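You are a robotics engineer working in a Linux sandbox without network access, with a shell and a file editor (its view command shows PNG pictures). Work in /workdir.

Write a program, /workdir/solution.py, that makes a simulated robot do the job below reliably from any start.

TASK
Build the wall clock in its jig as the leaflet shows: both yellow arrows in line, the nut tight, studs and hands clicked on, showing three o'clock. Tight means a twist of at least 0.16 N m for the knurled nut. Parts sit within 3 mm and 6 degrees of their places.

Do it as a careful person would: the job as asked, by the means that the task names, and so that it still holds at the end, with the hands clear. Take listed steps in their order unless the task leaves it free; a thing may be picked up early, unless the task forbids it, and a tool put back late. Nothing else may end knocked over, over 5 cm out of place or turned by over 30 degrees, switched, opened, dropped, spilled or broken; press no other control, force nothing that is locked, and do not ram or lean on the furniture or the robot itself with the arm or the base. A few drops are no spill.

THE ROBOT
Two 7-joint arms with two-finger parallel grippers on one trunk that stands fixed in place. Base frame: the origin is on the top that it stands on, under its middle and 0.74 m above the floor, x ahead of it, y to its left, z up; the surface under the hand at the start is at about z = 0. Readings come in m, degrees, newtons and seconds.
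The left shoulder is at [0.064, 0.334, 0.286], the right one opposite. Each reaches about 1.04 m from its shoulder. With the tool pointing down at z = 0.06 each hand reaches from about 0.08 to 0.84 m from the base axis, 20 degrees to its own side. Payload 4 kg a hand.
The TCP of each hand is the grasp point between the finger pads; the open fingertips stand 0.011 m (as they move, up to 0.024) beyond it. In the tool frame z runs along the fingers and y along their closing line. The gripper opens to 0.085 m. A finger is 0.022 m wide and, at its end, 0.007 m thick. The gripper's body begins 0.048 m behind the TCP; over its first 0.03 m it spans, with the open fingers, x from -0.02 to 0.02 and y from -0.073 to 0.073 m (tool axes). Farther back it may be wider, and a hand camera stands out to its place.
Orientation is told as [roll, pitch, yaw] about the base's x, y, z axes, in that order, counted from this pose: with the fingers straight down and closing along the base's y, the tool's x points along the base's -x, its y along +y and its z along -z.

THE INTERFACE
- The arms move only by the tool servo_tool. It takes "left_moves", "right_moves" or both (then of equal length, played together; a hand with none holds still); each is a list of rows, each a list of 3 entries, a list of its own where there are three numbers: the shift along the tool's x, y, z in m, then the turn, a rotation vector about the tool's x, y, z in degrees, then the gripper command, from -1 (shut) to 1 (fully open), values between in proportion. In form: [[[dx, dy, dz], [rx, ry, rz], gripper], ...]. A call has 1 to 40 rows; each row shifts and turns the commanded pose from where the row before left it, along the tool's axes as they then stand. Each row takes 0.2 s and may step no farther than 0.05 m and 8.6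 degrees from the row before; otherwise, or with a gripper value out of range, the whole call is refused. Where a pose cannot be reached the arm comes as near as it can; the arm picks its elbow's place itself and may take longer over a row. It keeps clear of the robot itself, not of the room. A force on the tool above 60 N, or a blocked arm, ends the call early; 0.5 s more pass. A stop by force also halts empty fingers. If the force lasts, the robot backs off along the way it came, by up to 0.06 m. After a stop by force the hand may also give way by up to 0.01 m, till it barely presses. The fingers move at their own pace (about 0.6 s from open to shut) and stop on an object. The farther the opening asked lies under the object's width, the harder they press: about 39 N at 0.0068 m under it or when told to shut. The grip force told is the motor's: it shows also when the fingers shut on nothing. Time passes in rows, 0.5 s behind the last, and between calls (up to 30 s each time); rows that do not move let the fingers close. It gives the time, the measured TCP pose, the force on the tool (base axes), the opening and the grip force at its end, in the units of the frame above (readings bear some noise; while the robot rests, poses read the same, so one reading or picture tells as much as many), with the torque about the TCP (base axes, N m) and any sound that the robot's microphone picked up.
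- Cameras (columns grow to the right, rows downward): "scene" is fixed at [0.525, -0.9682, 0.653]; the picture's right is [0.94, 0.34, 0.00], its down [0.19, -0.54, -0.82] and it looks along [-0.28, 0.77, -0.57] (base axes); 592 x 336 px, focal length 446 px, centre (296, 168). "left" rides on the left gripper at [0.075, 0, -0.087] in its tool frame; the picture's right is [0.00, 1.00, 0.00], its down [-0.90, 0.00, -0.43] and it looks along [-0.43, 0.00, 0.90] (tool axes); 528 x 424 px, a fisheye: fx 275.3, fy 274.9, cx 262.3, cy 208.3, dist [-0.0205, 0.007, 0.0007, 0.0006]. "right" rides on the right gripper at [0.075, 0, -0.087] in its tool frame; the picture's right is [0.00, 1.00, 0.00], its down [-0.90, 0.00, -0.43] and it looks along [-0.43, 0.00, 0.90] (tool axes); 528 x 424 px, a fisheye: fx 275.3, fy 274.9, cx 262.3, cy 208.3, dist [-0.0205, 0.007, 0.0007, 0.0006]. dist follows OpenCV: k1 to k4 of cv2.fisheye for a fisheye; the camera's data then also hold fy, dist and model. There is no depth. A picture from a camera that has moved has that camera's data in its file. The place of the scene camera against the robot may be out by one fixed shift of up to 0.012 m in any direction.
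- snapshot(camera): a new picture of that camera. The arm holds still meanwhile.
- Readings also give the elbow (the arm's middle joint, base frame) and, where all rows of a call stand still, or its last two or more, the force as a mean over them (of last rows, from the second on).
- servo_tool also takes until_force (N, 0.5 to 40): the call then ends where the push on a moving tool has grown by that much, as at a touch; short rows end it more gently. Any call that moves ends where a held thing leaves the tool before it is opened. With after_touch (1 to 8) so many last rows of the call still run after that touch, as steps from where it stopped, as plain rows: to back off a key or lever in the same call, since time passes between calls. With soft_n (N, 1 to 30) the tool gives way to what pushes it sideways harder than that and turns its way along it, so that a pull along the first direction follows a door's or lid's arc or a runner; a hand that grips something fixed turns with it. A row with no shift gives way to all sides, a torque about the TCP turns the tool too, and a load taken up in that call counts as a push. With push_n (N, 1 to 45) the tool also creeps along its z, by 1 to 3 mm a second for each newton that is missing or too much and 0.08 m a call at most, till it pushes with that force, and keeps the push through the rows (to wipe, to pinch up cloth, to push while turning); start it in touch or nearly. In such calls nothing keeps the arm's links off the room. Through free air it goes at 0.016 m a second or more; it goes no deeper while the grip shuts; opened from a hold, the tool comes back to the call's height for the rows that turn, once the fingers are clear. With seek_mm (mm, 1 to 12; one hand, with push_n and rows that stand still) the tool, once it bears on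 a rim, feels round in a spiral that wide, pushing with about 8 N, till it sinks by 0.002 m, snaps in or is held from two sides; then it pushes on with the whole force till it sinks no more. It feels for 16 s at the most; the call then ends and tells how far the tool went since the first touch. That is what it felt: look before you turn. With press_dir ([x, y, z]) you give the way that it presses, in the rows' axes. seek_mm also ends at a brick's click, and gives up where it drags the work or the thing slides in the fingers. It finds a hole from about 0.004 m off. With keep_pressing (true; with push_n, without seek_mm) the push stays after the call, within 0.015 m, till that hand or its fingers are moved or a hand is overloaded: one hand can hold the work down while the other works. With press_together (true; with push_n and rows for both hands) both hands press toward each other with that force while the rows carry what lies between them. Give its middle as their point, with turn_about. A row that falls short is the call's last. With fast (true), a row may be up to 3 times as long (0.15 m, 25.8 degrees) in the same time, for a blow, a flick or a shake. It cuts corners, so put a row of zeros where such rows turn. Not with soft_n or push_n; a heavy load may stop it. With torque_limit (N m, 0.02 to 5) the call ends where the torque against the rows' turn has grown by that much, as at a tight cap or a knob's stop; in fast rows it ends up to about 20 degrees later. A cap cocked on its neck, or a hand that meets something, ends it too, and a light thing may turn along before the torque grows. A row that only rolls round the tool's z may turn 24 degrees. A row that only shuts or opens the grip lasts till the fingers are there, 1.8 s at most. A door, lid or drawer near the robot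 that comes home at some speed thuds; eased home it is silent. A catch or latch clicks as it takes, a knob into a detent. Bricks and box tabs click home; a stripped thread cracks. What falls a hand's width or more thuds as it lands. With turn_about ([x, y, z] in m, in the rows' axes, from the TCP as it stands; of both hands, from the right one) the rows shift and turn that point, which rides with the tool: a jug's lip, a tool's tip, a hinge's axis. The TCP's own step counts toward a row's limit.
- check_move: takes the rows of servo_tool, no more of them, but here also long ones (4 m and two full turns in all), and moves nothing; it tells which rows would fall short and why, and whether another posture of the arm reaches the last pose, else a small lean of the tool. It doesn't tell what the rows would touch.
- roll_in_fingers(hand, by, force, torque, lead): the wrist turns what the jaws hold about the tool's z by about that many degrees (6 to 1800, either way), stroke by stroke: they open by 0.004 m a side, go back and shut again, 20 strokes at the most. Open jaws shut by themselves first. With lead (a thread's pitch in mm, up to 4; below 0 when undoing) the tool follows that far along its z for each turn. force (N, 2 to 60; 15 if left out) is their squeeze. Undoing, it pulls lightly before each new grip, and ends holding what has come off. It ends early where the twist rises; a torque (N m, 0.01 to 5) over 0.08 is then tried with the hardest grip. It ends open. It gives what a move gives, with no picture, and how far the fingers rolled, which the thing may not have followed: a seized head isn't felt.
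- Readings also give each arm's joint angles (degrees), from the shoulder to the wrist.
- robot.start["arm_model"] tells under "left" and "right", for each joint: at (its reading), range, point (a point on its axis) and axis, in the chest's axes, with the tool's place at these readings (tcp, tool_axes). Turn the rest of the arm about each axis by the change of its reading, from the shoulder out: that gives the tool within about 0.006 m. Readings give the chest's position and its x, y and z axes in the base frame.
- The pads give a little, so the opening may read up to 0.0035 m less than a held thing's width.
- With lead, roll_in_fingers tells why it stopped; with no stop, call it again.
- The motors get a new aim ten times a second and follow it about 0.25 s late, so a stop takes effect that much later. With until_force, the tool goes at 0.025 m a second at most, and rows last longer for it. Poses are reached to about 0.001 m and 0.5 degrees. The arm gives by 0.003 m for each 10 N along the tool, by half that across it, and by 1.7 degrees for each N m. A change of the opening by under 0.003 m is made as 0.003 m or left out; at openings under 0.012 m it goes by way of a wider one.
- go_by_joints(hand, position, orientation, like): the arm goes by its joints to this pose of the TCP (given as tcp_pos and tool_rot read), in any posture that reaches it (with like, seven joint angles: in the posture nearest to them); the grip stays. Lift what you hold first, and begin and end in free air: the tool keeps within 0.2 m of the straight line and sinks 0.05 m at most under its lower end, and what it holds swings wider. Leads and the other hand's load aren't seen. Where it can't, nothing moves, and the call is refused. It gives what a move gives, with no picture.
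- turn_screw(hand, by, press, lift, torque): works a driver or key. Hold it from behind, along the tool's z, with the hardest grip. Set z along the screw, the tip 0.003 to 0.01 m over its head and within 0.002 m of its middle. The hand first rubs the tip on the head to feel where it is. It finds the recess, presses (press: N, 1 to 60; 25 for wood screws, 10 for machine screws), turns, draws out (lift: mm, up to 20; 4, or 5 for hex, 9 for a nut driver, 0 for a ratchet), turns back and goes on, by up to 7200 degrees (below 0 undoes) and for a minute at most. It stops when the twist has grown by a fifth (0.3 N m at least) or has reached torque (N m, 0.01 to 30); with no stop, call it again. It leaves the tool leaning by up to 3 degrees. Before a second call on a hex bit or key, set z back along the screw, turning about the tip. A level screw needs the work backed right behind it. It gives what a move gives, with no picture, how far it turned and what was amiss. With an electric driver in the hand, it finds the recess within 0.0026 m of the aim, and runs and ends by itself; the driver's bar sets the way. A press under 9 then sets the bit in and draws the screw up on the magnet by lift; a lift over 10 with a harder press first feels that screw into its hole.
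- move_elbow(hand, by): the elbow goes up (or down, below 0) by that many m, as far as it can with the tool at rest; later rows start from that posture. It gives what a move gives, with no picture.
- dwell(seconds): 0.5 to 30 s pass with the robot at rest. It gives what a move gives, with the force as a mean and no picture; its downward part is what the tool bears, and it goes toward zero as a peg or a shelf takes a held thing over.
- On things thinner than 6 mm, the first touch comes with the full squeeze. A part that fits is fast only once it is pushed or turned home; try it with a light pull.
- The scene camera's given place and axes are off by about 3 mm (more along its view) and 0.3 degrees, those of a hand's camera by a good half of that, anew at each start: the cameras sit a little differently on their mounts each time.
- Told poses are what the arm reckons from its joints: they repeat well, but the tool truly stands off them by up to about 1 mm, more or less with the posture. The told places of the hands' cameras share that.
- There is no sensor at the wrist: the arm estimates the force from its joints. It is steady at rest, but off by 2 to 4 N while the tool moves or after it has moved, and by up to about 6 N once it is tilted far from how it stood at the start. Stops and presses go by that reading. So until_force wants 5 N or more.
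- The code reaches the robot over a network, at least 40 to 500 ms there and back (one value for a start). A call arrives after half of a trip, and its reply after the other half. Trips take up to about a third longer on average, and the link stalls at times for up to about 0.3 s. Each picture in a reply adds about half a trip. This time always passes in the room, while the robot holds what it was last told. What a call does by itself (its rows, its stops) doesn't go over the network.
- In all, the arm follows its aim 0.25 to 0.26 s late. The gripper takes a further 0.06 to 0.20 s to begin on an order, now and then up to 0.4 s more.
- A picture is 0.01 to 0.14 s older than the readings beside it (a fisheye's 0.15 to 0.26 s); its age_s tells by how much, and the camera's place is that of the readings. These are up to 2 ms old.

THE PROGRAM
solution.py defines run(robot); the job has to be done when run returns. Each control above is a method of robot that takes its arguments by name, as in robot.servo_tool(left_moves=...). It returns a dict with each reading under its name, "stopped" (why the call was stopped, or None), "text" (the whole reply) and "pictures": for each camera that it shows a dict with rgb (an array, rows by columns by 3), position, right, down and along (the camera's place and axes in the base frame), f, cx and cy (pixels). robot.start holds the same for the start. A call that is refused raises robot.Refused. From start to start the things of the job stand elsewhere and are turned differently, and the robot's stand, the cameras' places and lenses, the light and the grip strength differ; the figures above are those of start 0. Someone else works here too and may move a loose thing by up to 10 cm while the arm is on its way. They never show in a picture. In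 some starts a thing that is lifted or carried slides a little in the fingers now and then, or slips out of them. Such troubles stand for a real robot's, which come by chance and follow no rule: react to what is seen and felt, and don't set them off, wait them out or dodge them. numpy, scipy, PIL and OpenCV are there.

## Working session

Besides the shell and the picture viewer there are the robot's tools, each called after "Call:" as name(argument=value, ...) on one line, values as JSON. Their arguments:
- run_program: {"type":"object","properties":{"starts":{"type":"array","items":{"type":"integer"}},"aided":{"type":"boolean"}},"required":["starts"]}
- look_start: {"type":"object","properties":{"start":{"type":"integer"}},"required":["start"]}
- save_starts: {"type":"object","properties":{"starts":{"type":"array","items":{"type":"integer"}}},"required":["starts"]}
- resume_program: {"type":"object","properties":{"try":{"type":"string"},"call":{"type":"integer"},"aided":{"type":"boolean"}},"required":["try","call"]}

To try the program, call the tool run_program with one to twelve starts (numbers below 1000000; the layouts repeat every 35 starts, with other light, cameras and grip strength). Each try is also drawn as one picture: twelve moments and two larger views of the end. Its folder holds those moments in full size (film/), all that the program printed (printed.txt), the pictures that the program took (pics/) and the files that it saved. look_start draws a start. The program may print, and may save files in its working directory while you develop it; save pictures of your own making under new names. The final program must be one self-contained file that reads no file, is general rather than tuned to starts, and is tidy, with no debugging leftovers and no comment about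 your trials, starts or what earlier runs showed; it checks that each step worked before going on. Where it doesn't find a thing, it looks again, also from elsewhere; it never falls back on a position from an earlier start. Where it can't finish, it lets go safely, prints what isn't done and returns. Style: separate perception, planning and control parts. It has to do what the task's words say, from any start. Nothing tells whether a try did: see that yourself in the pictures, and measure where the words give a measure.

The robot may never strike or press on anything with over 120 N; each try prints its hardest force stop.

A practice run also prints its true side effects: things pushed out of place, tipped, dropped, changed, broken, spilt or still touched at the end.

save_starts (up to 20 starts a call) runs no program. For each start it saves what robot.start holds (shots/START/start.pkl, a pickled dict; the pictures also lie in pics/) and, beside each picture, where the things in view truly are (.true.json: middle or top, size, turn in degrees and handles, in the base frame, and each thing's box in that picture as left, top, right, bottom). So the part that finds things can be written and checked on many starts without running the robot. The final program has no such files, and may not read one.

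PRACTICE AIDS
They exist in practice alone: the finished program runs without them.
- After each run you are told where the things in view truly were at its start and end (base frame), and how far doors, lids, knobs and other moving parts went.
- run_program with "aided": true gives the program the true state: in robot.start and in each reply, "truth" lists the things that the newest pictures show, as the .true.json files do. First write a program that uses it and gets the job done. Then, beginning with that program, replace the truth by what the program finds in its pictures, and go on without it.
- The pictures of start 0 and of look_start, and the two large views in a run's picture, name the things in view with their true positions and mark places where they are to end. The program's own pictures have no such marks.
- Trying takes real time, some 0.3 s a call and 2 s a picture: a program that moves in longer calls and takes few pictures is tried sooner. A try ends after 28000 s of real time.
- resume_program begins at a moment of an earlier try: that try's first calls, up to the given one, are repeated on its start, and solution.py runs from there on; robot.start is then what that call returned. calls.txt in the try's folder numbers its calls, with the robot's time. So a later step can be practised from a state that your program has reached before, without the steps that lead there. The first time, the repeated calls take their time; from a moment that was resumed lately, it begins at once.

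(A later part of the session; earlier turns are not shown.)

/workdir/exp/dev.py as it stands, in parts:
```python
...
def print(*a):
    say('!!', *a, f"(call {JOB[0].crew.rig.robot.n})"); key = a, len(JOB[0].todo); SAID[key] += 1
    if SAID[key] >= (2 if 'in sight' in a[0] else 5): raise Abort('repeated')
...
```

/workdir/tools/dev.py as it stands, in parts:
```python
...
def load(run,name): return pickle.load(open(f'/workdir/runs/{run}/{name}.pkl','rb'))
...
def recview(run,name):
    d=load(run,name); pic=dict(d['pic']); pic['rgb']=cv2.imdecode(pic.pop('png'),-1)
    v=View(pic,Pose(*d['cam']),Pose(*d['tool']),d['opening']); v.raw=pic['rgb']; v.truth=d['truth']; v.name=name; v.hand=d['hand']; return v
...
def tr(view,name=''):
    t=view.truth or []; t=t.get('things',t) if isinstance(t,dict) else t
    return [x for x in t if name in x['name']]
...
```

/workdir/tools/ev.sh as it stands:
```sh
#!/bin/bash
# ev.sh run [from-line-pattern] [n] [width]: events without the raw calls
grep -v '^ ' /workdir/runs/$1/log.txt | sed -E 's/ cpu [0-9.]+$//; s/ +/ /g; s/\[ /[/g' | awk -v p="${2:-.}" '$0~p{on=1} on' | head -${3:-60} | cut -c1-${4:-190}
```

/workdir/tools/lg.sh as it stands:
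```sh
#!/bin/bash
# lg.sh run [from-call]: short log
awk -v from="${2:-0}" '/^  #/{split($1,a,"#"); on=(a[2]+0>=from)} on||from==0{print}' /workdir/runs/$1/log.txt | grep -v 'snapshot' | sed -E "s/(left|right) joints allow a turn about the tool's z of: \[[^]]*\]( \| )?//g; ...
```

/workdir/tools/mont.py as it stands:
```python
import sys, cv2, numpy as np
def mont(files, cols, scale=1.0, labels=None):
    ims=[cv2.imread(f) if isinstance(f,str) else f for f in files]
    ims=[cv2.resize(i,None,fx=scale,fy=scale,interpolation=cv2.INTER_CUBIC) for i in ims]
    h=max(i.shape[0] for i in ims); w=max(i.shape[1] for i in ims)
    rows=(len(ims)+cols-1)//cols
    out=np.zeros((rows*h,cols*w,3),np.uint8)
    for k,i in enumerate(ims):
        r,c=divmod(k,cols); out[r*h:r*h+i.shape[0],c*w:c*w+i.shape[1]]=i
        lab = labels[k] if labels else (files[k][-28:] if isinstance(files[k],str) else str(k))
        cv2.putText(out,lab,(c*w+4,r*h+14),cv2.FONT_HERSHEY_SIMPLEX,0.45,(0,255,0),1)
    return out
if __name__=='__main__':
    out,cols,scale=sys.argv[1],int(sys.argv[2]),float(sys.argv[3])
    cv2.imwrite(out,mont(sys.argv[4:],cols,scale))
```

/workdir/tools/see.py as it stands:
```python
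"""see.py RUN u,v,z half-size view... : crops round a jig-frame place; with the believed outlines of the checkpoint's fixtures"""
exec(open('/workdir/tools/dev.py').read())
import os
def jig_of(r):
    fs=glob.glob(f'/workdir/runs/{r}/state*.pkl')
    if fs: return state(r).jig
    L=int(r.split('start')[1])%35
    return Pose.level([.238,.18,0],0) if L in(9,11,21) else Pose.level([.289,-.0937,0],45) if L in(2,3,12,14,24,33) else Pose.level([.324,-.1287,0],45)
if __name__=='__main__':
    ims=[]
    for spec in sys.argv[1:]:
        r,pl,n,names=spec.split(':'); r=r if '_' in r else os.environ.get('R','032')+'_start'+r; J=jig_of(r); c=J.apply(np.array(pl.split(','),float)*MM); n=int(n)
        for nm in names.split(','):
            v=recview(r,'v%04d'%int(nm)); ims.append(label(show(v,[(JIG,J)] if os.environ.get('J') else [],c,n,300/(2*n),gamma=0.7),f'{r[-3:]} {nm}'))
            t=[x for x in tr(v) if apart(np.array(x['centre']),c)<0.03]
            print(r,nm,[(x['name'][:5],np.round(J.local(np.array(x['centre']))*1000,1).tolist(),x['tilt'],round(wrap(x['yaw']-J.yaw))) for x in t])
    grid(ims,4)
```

View /workdir/v/a.png

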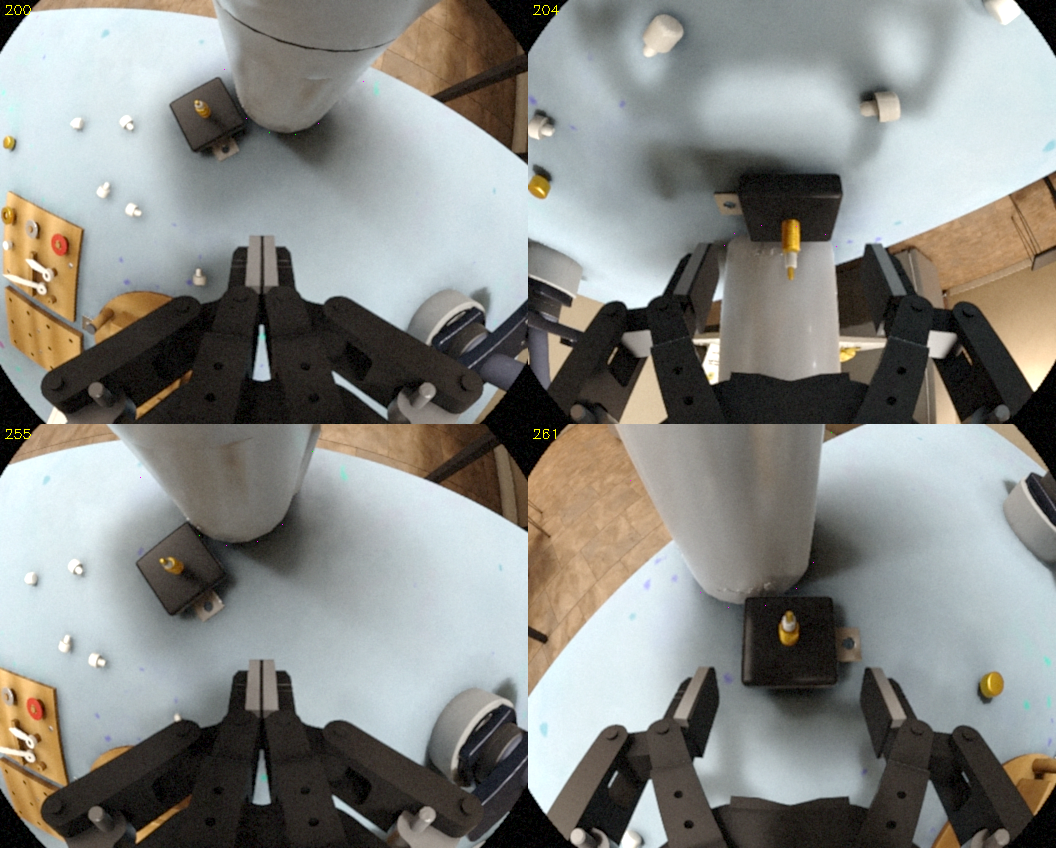

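```bash
cd /workdir; tools/ev.sh 034_start166 '== knurled' 24 200; n=$(grep -a -m1 '== knurled' runs/034_start166/log.txt | grep -o -E '[0-9]+$'); tools/lg.sh 034_start166 $((n+4)) 250 | grep -v dwell | head -44
```

```text
== knurled nut t=569 call 292
> move knurled nut@[-100.3 -248.6 18.2] tilt 0 yaw -172.1 tr 0.61 -> knurled nut right cost 0.5 slant 0 spare 6.0 w 23.2
> confirm v0296 True knurled nut@[-100.5 -248.8 18.2] tilt 0 yaw 175.1 tr 0.61
!! Setback: the right arm didn't get through: stopped in row 5 (right hand): the held thing left the tool; the commanded pose is now the measured one. (call 301)
== knurled nut t=586 call 303
> stock ['v0306', 'v0309'] at [-72.9 -180.8 16.7]: ['knur 1.00'] minute hand@[-9.5 -172.5 10.8] tilt 22 yaw -89.7 tr 0.76; hour hand@[-56.3 -157.1 18.2] tilt 0 yaw -89.9 tr 0.78; knurled nut@[-87.7 -2
> search knurled nut missing 0 spared 0
> move knurled nut@[-87.7 -218.1 8.2] tilt 0 yaw -156.0 tr 0.68 -> knurled nut right cost 0.7 slant 0 spare 6.0 w 23.2
> confirm v0313 True knurled nut@[-87.9 -217.9 8.2] tilt 0 yaw -169.0 tr 0.68
> load v0321 knurled nut score 0.53 shift [-0.1 0.3 0.1] turn [0.1 -1.1 0.3]
> refit v0321 True disc@[-0.3 0.3 52.1] tilt 0 yaw 1.2 tr 1.00
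> refit v0326 True disc@[0. 0.4 52.1] tilt 0 yaw 0.6 tr 1.00
> refit v0330 True disc@[-1.5 0.8 52.1] tilt 0 yaw 0.4 tr 1.00
> refit v0334 True disc@[-1.1 0.5 52.1] tilt 0 yaw 0.2 tr 1.00
> refit v0338 True disc@[-1.4 -0.6 52.1] tilt 0 yaw -0.0 tr 1.00
> refit v0342 True disc@[-1.3 -0.5 52.1] tilt 0 yaw -0.3 tr 1.00
> refit v0346 True disc@[-1.2 -0.4 52.1] tilt 0 yaw -0.4 tr 1.00
> refit v0350 True disc@[-1.3 -0.5 52.1] tilt 0 yaw -0.5 tr 1.00
> refit v0354 True disc@[-1.4 -0.7 52.1] tilt 0 yaw -0.7 tr 1.00
> refit v0358 True disc@[-1.3 -0.6 52.1] tilt 0 yaw -1.0 tr 1.00
> refit v0362 True disc@[-1.6 -0.6 52.1] tilt 0 yaw -1.0 tr 1.00
!! Setback: the nut doesn't get tight. (call 363)
== knurled nut t=962 call 364
> stock ['v0367', 'v0370'] at [0.1 0.9 76.9]: ['knur 1.00'] 
> confirm v0296 True knurled nut@[-100.5 -248.8 18.2] tilt 0 yaw 175.1 tr 0.61 cpu 0.1
 #297 {} t=575.5 r n=1 p=[ 427.8 -375.7 88.4] r=[-0.1, 0.0, -158.6] F=[-0.8, 1.9, 0.7] w=0.0343 g=0.1 
 #298 {'until_force': 8.0} t=579.3 r n=16 p=[ 428. -375.9 43.1] r=[-0.2, 0.0, -158.5] F=[-0.1, -0.8, 1.7] w=0.0343 g=0.1 
 #299 {} t=580.4 r n=1 p=[ 428.2 -376.2 43.1] r=[0.2, 0.1, -159.0] F=[0.6, -0.6, 0.8] w=0.0242 g=17.4 
 #300 {} t=581.4 r n=2 p=[ 427.9 -376. 93.9] r=[0.2, 0.1, -159.0] F=[0.4, -1.2, 0.2] w=0.0242 g=18.0 
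 #301 {} t=582.7 r n=10 p=[ 399.6 -308.4 104.1] r=[0.4, 0.2, -155.1] F=[-1.2, -2.0, -0.1] w=0.0203 g=0.2 stopped in row 5 (right hand): the held thing left the tool; the commanded pose is now the measured one
 TEXT stopped in row 5 (right hand): the held thing left the tool; the commanded pose is now the measured one
!! Setback: the right arm didn't get through: stopped in row 5 (right hand): the held thing left the tool; the commanded pose is now the measured one. (call 301)
 #302 {'until_force': 15.0} t=584.5 r n=4 p=[ 399.6 -308.4 134. ] r=[0.4, 0.2, -155.1] F=[-1.4, -0.4, -1.7] w=0.0203 g=0.1 
 #303 {} t=585.5 r n=1 p=[ 399.4 -308.5 134. ] r=[0.3, 0.2, -155.1] F=[-1.7, -0.6, -1.7] w=0.0 g=18.7 
== knurled nut t=586 call 303
 #304 {} t=587.2 r n=5 p=[ 343.4 -268.1 104.8] r=[0.4, 0.2, -155.1] F=[-1.0, 0.2, -0.8] w=0.0 g=18.8 
 #307 {} t=589.7 r n=4 p=[ 393.7 -378.2 104.5] r=[0.1, 0.2, -155.1] F=[-1.2, -0.3, 0.6] w=0.0 g=18.5 
> stock ['v0306', 'v0309'] at [ -72.9 -180.8 16.7]: ['knur 1.00'] minute hand@[ -9.5 -172.5 10.8] tilt 22 yaw -89.7 tr 0.76; hour hand@[ -56.3 -157.1 18.2] tilt 0 yaw -89.9 tr 0.78; knurled nut@[ -87.7 -218.1 8.2] tilt 0 yaw -156.0 tr 0.68 cpu 4.0
> search knurled nut missing 0 spared 0
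> move knurled nut@[ -87.7 -218.1 8.2] tilt 0 yaw -156.0 tr 0.68 -> knurled nut right cost 0.7 slant 0 spare 6.0 w 23.2
 #310 {} t=596.5 r n=1 p=[ 393.4 -377.7 104.5] r=[-0.2, 0.1, -155.1] F=[-0.8, -0.6, 0.8] w=0.0347 g=0.2 
 #311 {} t=599.0 r n=10 p=[ 416. -345.4 77.7] r=[-0.2, 0.0, 143.7] F=[-0.6, 0.8, 2.2] w=0.0347 g=0.0 
> confirm v0313 True knurled nut@[ -87.9 -217.9 8.2] tilt 0 yaw -169.0 tr 0.68 cpu 0.1
 #314 {} t=601.1 r n=1 p=[ 415.6 -344.4 77.9] r=[0.0, 0.0, 143.1] F=[-0.7, 0.5, 1.2] w=0.0347 g=0.2 
 #315 {'until_force': 8.0} t=604.7 r n=15 p=[ 415. -345. 34.4] r=[0.1, -0.1, 143.1] F=[-1.2, 0.4, 1.6] w=0.0347 g=0.1 
 #316 {'until_force': 6.0} t=606.4 r n=6 p=[ 415.7 -344.7 31.2] r=[0.0, 0.0, 143.1] F=[-1.5, -0.3, 4.1] w=0.0347 g=0.1 
 #317 {} t=607.8 r n=1 p=[ 415.9 -345.4 32.2] r=[0.0, 0.0, 143.1] F=[-2.6, -0.2, 7.0] w=0.0238 g=17.6 
 #318 {} t=608.9 r n=2 p=[ 415.6 -345.1 79.7] r=[0.0, 0.0, 143.1] F=[1.0, -2.9, -0.3] w=0.0238 g=17.9 
 #319 {} t=611.5 r n=9 p=[ 324.6 -127.9 131.7] r=[-0.3, -0.1, 160.8] F=[-1.1, -1.4, -1.1] w=0.0238 g=17.5 
> load v0321 knurled nut score 0.53 shift [-0.1 0.3 0.1] turn [ 0.1 -1.1 0.3]
> refit v0321 True disc@[-0.3 0.3 52.1] tilt 0 yaw 1.2 tr 1.00 cpu 0.1
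 #322 {} t=614.0 r n=3 p=[ 323.4 -127.8 118.3] r=[0.3, 1.1, 160.7] F=[-1.8, -0.1, 1.3] w=0.023 g=17.7 
 #323 {'until_force': 6.0} t=620.6 r n=31 p=[ 324. -128.1 91.4] r=[0.3, 1.0, 160.7] F=[-1.6, -0.8, 1.5] w=0.023 g=16.4 STOP30
 #324 roll_in_fingers {'by': 360, 'force': 15, 'torque': 0.25, 'lead': 1.0} t=652.0 r n=0 p=[ 324.1 -127.7 92.2] r=[0.2, 0.8, 160.5] F=[-1.7, 0.0, 1.7] w=0.0355 g=0.0 
 TEXT fingers rolled: 360.0 | strokes: 4
> refit v0326 True disc@[ 0. 0.4 52.1] tilt 0 yaw 0.6 tr 1.00 cpu 0.1
 #327 {} t=654.5 r n=3 p=[ 323.2 -128.3 92.3] r=[-0.1, 0.4, 160.5] F=[-1.3, -0.1, 1.3] w=0.0355 g=0.0 
 #328 roll_in_fingers {'by': 360, 'force': 15, 'torque': 0.25, 'lead': 1.0} t=686.2 r n=0 p=[ 322.2 -128.6 92. ] r=[-0.1, -0.3, 160.3] F=[-0.7, -2.2, 1.1] w=0.0355 g=0.1 
 TEXT fingers rolled: 360.0 | strokes: 4
> refit v0330 True disc@[-1.5 0.8 52.1] tilt 0 yaw 0.4 tr 1.00 cpu 0.1
 #331 {} t=688.7 r n=3 p=[ 322.2 -129.8 91.9] r=[0.2, 0.1, 160.3] F=[0.0, -1.7, 0.7] w=0.0355 g=0.1 
 #332 roll_in_fingers {'by': 360, 'force': 15, 'torque': 0.25, 'lead': 1.0} t=720.4 r n=0 p=[ 322.1 -129.2 91.1] r=[-0.3, 0.3, 160.0] F=[-1.4, -1.2, -0.2] w=0.0355 g=0.0 
 TEXT fingers rolled: 360.0 | strokes: 4
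> refit v0334 True disc@[-1.1 0.5 52.1] tilt 0 yaw 0.2 tr 1.00 cpu 0.1
 #335 {} t=722.4 r n=1 p=[ 322.7 -130.1 92.1] r=[-0.3, 0.3, 160.0] F=[-1.7, -0.4, -0.7] w=0.0355 g=0.1 
 #336 roll_in_fingers {'by': 360, 'force': 15, 'torque': 0.25, 'lead': 1.0} t=754.1 r n=0 p=[ 323.1 -130.7 91.1] r=[-0.3, 0.0, 159.6] F=[-0.8, -0.4, 0.5] w=0.0355 g=0.0 
 TEXT fingers rolled: 360.0 | strokes: 4
> refit v0338 True disc@[-1.4 -0.6 52.1] tilt 0 yaw -0.0 tr 1.00 cpu 0.1
```

```bash
cd /workdir; tools/ev.sh 034_start166 'get tight' 14 220 | tail -12; R=034 python3 tools/see.py 166:0,0,70:45:321,326,330,362,367,370 2>&1 | cut -c1-200; grep -a -E 'roll_in' runs/034_start1{41,42,46,48,52,57,58,60,61,63}/log.txt | sed -E 's/.*start([0-9]+).*#([0-9]+).*(p=\[[^]]*\]).*(w=[0-9.]*).*/\1 \2 \3 \4/' | awk '{printf "%s:%s ", $1,$(NF-1)} END{print ""}'
```

```text
!! Setback: the nut doesn't get tight. (call 363)
== knurled nut t=962 call 364
> stock ['v0367', 'v0370'] at [0.1 0.9 76.9]: ['knur 1.00'] 
> search knurled nut missing 1 spared 0
> stock ['v0454', 'v0457'] at [96.7 -30.1 72. ]: ['knur 0.26'] gold stud@[132.9 -44.6 6.6] tilt 0 yaw -102.5 tr 0.75
> search knurled nut missing 1 spared 0
!! Setback: no knurled nut is in sight. (call 537)
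== knurled nut t=1295 call 537
> search knurled nut missing 1 spared 0
!! Setback: no knurled nut is in sight. (call 612)
!! ABORT repeated
!! END 1444.3 cpu 153.47644214 MB 178
034_start166 321 [('clock', [9.3, 0.5, 66.1], 0, -90), ('rubbe', [0.8, 0.5, 57.1], 0, -95), ('poure', [0.8, 0.5, 59.1], 0, -89), ('steel', [0.8, 0.5, 67.1], 0, -67), ('knurl', [1.5, -0.1, 111.1], 180,
034_start166 326 [('clock', [10.0, 1.3, 66.1], 0, -90), ('rubbe', [0.8, 0.5, 57.1], 0, -95), ('poure', [0.8, 0.5, 59.1], 0, -90), ('steel', [1.5, 1.2, 67.1], 0, -63), ('knurl', [1.5, 1.2, 71.1], 180, 
034_start166 330 [('clock', [8.5, 1.3, 66.1], 0, -90), ('rubbe', [-0.6, 0.5, 57.1], 0, -95), ('poure', [-0.6, 0.5, 59.1], 0, -90), ('steel', [0.1, 1.2, 67.1], 0, -64), ('knurl', [0.1, 1.2, 71.1], 180,
034_start166 362 [('clock', [8.5, -0.2, 66.1], 0, -90), ('rubbe', [-0.6, -0.9, 57.1], 0, -96), ('poure', [-0.6, -0.9, 59.1], 0, -91), ('steel', [-0.6, -0.9, 67.1], 0, 113), ('knurl', [-0.6, -0.9, 71.1
034_start166 367 [('clock', [8.5, -0.2, 66.1], 0, -90), ('rubbe', [-0.6, -0.9, 57.1], 0, -96), ('poure', [-0.6, -0.9, 59.1], 0, -91), ('steel', [-0.6, -0.9, 67.1], 0, 113), ('knurl', [-0.6, -0.9, 71.1
034_start166 370 [('clock', [8.5, -0.2, 66.1], 0, -90), ('rubbe', [-0.6, -0.9, 57.1], 0, -96), ('poure', [-0.6, -0.9, 59.1], 0, -91), ('steel', [-0.6, -0.9, 67.1], 0, 113), ('knurl', [-0.6, -0.9, 71.1
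141:95.7] 141:91.4] 141:90.3] 141:91.1] 141:90.4] 141:89.9] 141:92.1] 142:97.3] 142:90.6] 142:90.7] 142:] 142:91.3] 142:91.4] 142:91.3] 146:97.9] 146:90.7] 146:] 146:91.7] 146:90.5] 146:90.8] 146:91.8] 148:99.6] 148:90.7] 148:90.2] 148:] 148:90.2] 148:90.5] 148:90.5] 152:96.7] 152:90.3] 152:90.4] 152:90.2] 152:90.5] 152:90.2] 152:92.3] 157:95.8] 157:90.9] 157:90.7] 157:90.7] 157:90.6] 157:90.9] 157:90.8] 158:104.1] 158:] 158:90.7] 158:90.8] 158:] 158:91.2] 158:91.2] 160:96.3] 160:89.9] 160:90.7] 160:91.3] 160:90.1] 160:] 160:92.3] 161:96.1] 161:91.4] 161:90.5] 161:89.8] 161:90.9] 161:89.9] 161:] 163:] 163:91.1] 163:89.9] 163:90.5] 163:90.5] 163:91.5] 163:91.2] 
```

View /workdir/v/a.png

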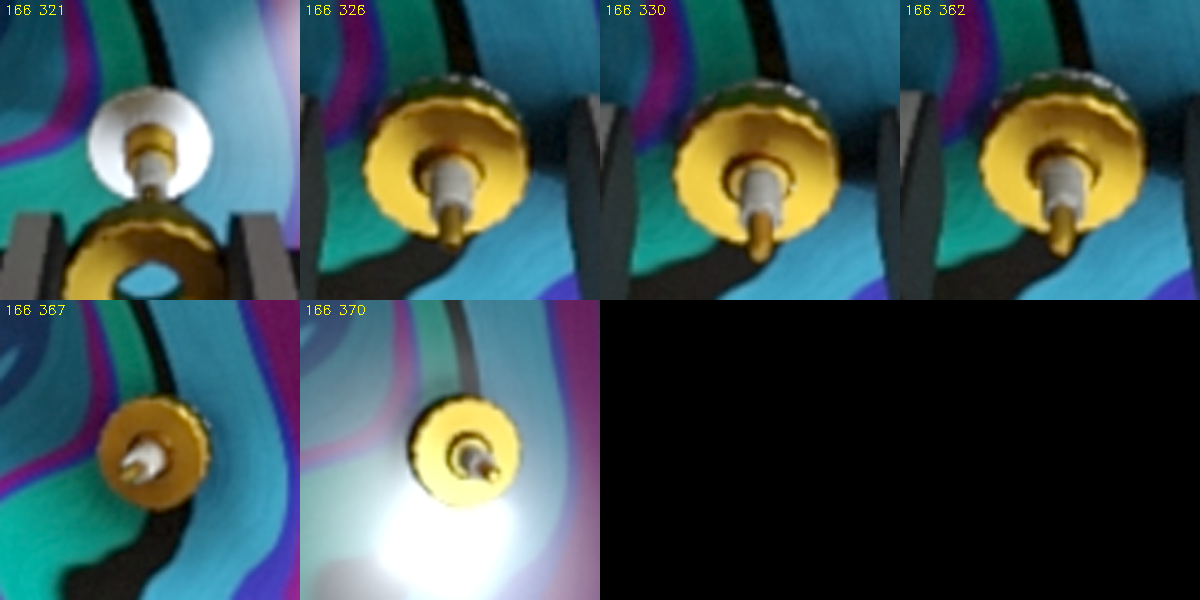

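```bash
cd /workdir; grep -a -A1 -E 'roll_in' runs/034_start166/log.txt | grep -a TEXT | cut -c1-200 | uniq -c; grep -a -A1 -E 'roll_in' runs/034_start158/log.txt | grep -a TEXT | cut -c1-250 | tail -2; python3 - <<'E'
exec(open('/workdir/tools/dev.py').read())
for n in (321,326,330,334,338,342,346,350,354,358,362):
    v=recview('034_start166','v%04d'%n); print(n,[(x['centre'][2],x['yaw'],x['tilt']) for x in tr(v,'knurl')],[(x['yaw']) for x in tr(v,'steel')],end='; ')
print()
import glob,re
for s in (158,141,163):
  L=open(f'/workdir/runs/034_start{s}/log.txt').read()
  ns=[int(x) for x in re.findall(r'#(\d+) roll_in',L)]
  print(s,[[(x['centre'][2],x['yaw']) for x in tr(recview(f'034_start{s}','v%04d'%(n+2)),'knurl')] for n in ns[:-1]], re.findall(r'g=(\d\d\.\d)',L)[5:8])
E
```

```text
     10      TEXT fingers rolled: 360.0 | strokes: 4
     TEXT fingers rolled: 360.0 | strokes: 3
     TEXT fingers rolled: 179.0 | strokes: 4 | stopped: the twist at the wrist rose to the torque asked for
321 [(0.111, 31.0, 180)] [-22.0]; 326 [(0.071, 27.0, 180)] [-18.0]; 330 [(0.071, 26.0, 180)] [-19.0]; 334 [(0.071, 25.0, 180)] [-20.0]; 338 [(0.071, 25.0, 180)] [-10.0]; 342 [(0.071, 25.0, 180)] [-127.0]; 346 [(0.071, 25.0, 180)] [-137.0]; 350 [(0.071, 24.0, 180)] [-147.0]; 354 [(0.071, 24.0, 180)] [19.0]; 358 [(0.071, 24.0, 180)] [-118.0]; 362 [(0.071, 23.0, 180)] [158.0]; 
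158 [[(0.076, 161.0)], [(0.075, 162.0)], [(0.074, 162.0)], [(0.073, 164.0)], [(0.072, 164.0)], [(0.071, 165.0)]] ['18.6', '18.9', '18.2']
141 [[(0.076, 76.0)], [(0.075, 78.0)], [(0.074, 78.0)], [(0.073, 80.0)], [(0.072, 80.0)], [(0.071, 80.0)]] ['31.3', '32.2', '31.3']
163 [[(0.076, 62.0)], [(0.075, 62.0)], [(0.074, 61.0)], [(0.073, 62.0)], [(0.072, 62.0)], [(0.071, 62.0)]] ['22.2', '23.3', '22.8']
```

```bash
cd /workdir; python3 - <<'E'
exec(open('/workdir/tools/dev.py').read())
import glob,re,os
for f in sorted(glob.glob('/workdir/runs/*/log.txt')):
    L=open(f,errors='ignore').read(); r=f.split('/')[-2]
    ns=[int(x) for x in re.findall(r'#(\d+) roll_in',L)]
    if not ns: continue
    out=None
    for d in (2,1,3,4):
        if os.path.exists(f'/workdir/runs/{r}/v{ns[0]+d:04d}.pkl'):
            try: out=[(x['centre'][2],x['tilt']) for x in tr(recview(r,'v%04d'%(ns[0]+d)),'knurl')]
            except Exception as e: out=str(e)[:20]
            break
    print(r[:3],r[9:],len(ns),out,'T' if 'twist at the wrist rose' in L else '-',end=' | ')
print()
for s in range(35):
    t=json.load(open(glob.glob(f'/workdir/shots/{s}/pics/*scene*.true.json')[0])); t=t.get('things',t) if isinstance(t,dict) else t
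    print(s,[(x['tilt']) for x in t if 'knurl' in x['name']],[(x['tilt']) for x in t if 'steel' in x['name']],[(x['tilt']) for x in t if 'rubber' in x['name']],end='; ')
E
```

```text
014 0 3 None - | 016 0 9 None T | 023 2 7 [(0.076, 0)] T | 025 12 7 [(0.076, 0)] T | 025 16 8 [(0.076, 0)] T | 025 18 7 [(0.076, 0)] T | 025 6 7 [(0.076, 0)] T | 025 7 7 [(0.077, 0)] T | 025 9 7 [(0.076, 0)] T | 026 0 7 [(0.076, 0)] T | 026 1 6 [(0.076, 0)] T | 026 10 7 [(0.076, 0)] T | 026 14 7 [(0.076, 0)] T | 026 20 7 [(0.076, 0)] T | 026 4 7 [(0.076, 0)] T | 032 105 7 [(0.076, 0)] T | 032 108 7 [(0.076, 0)] T | 032 109 7 [(0.076, 0)] T | 032 110 7 [(0.076, 0)] T | 032 111 7 [(0.076, 0)] T | 032 112 7 [(0.077, 0)] T | 032 114 6 [(0.076, 0)] T | 032 115 7 [(0.076, 0)] T | 032 116 7 [(0.076, 0)] T | 034 141 7 [(0.076, 0)] T | 034 142 7 [(0.076, 0)] T | 034 146 7 [(0.076, 0)] T | 034 148 7 [(0.076, 0)] T | 034 152 7 [(0.076, 0)] T | 034 157 7 [(0.076, 0)] T | 034 158 7 [(0.076, 0)] T | 034 160 7 [(0.076, 0)] T | 034 161 7 [(0.076, 0)] T | 034 163 7 [(0.076, 0)] T | 034 166 10 [(0.071, 180)] - | 
```

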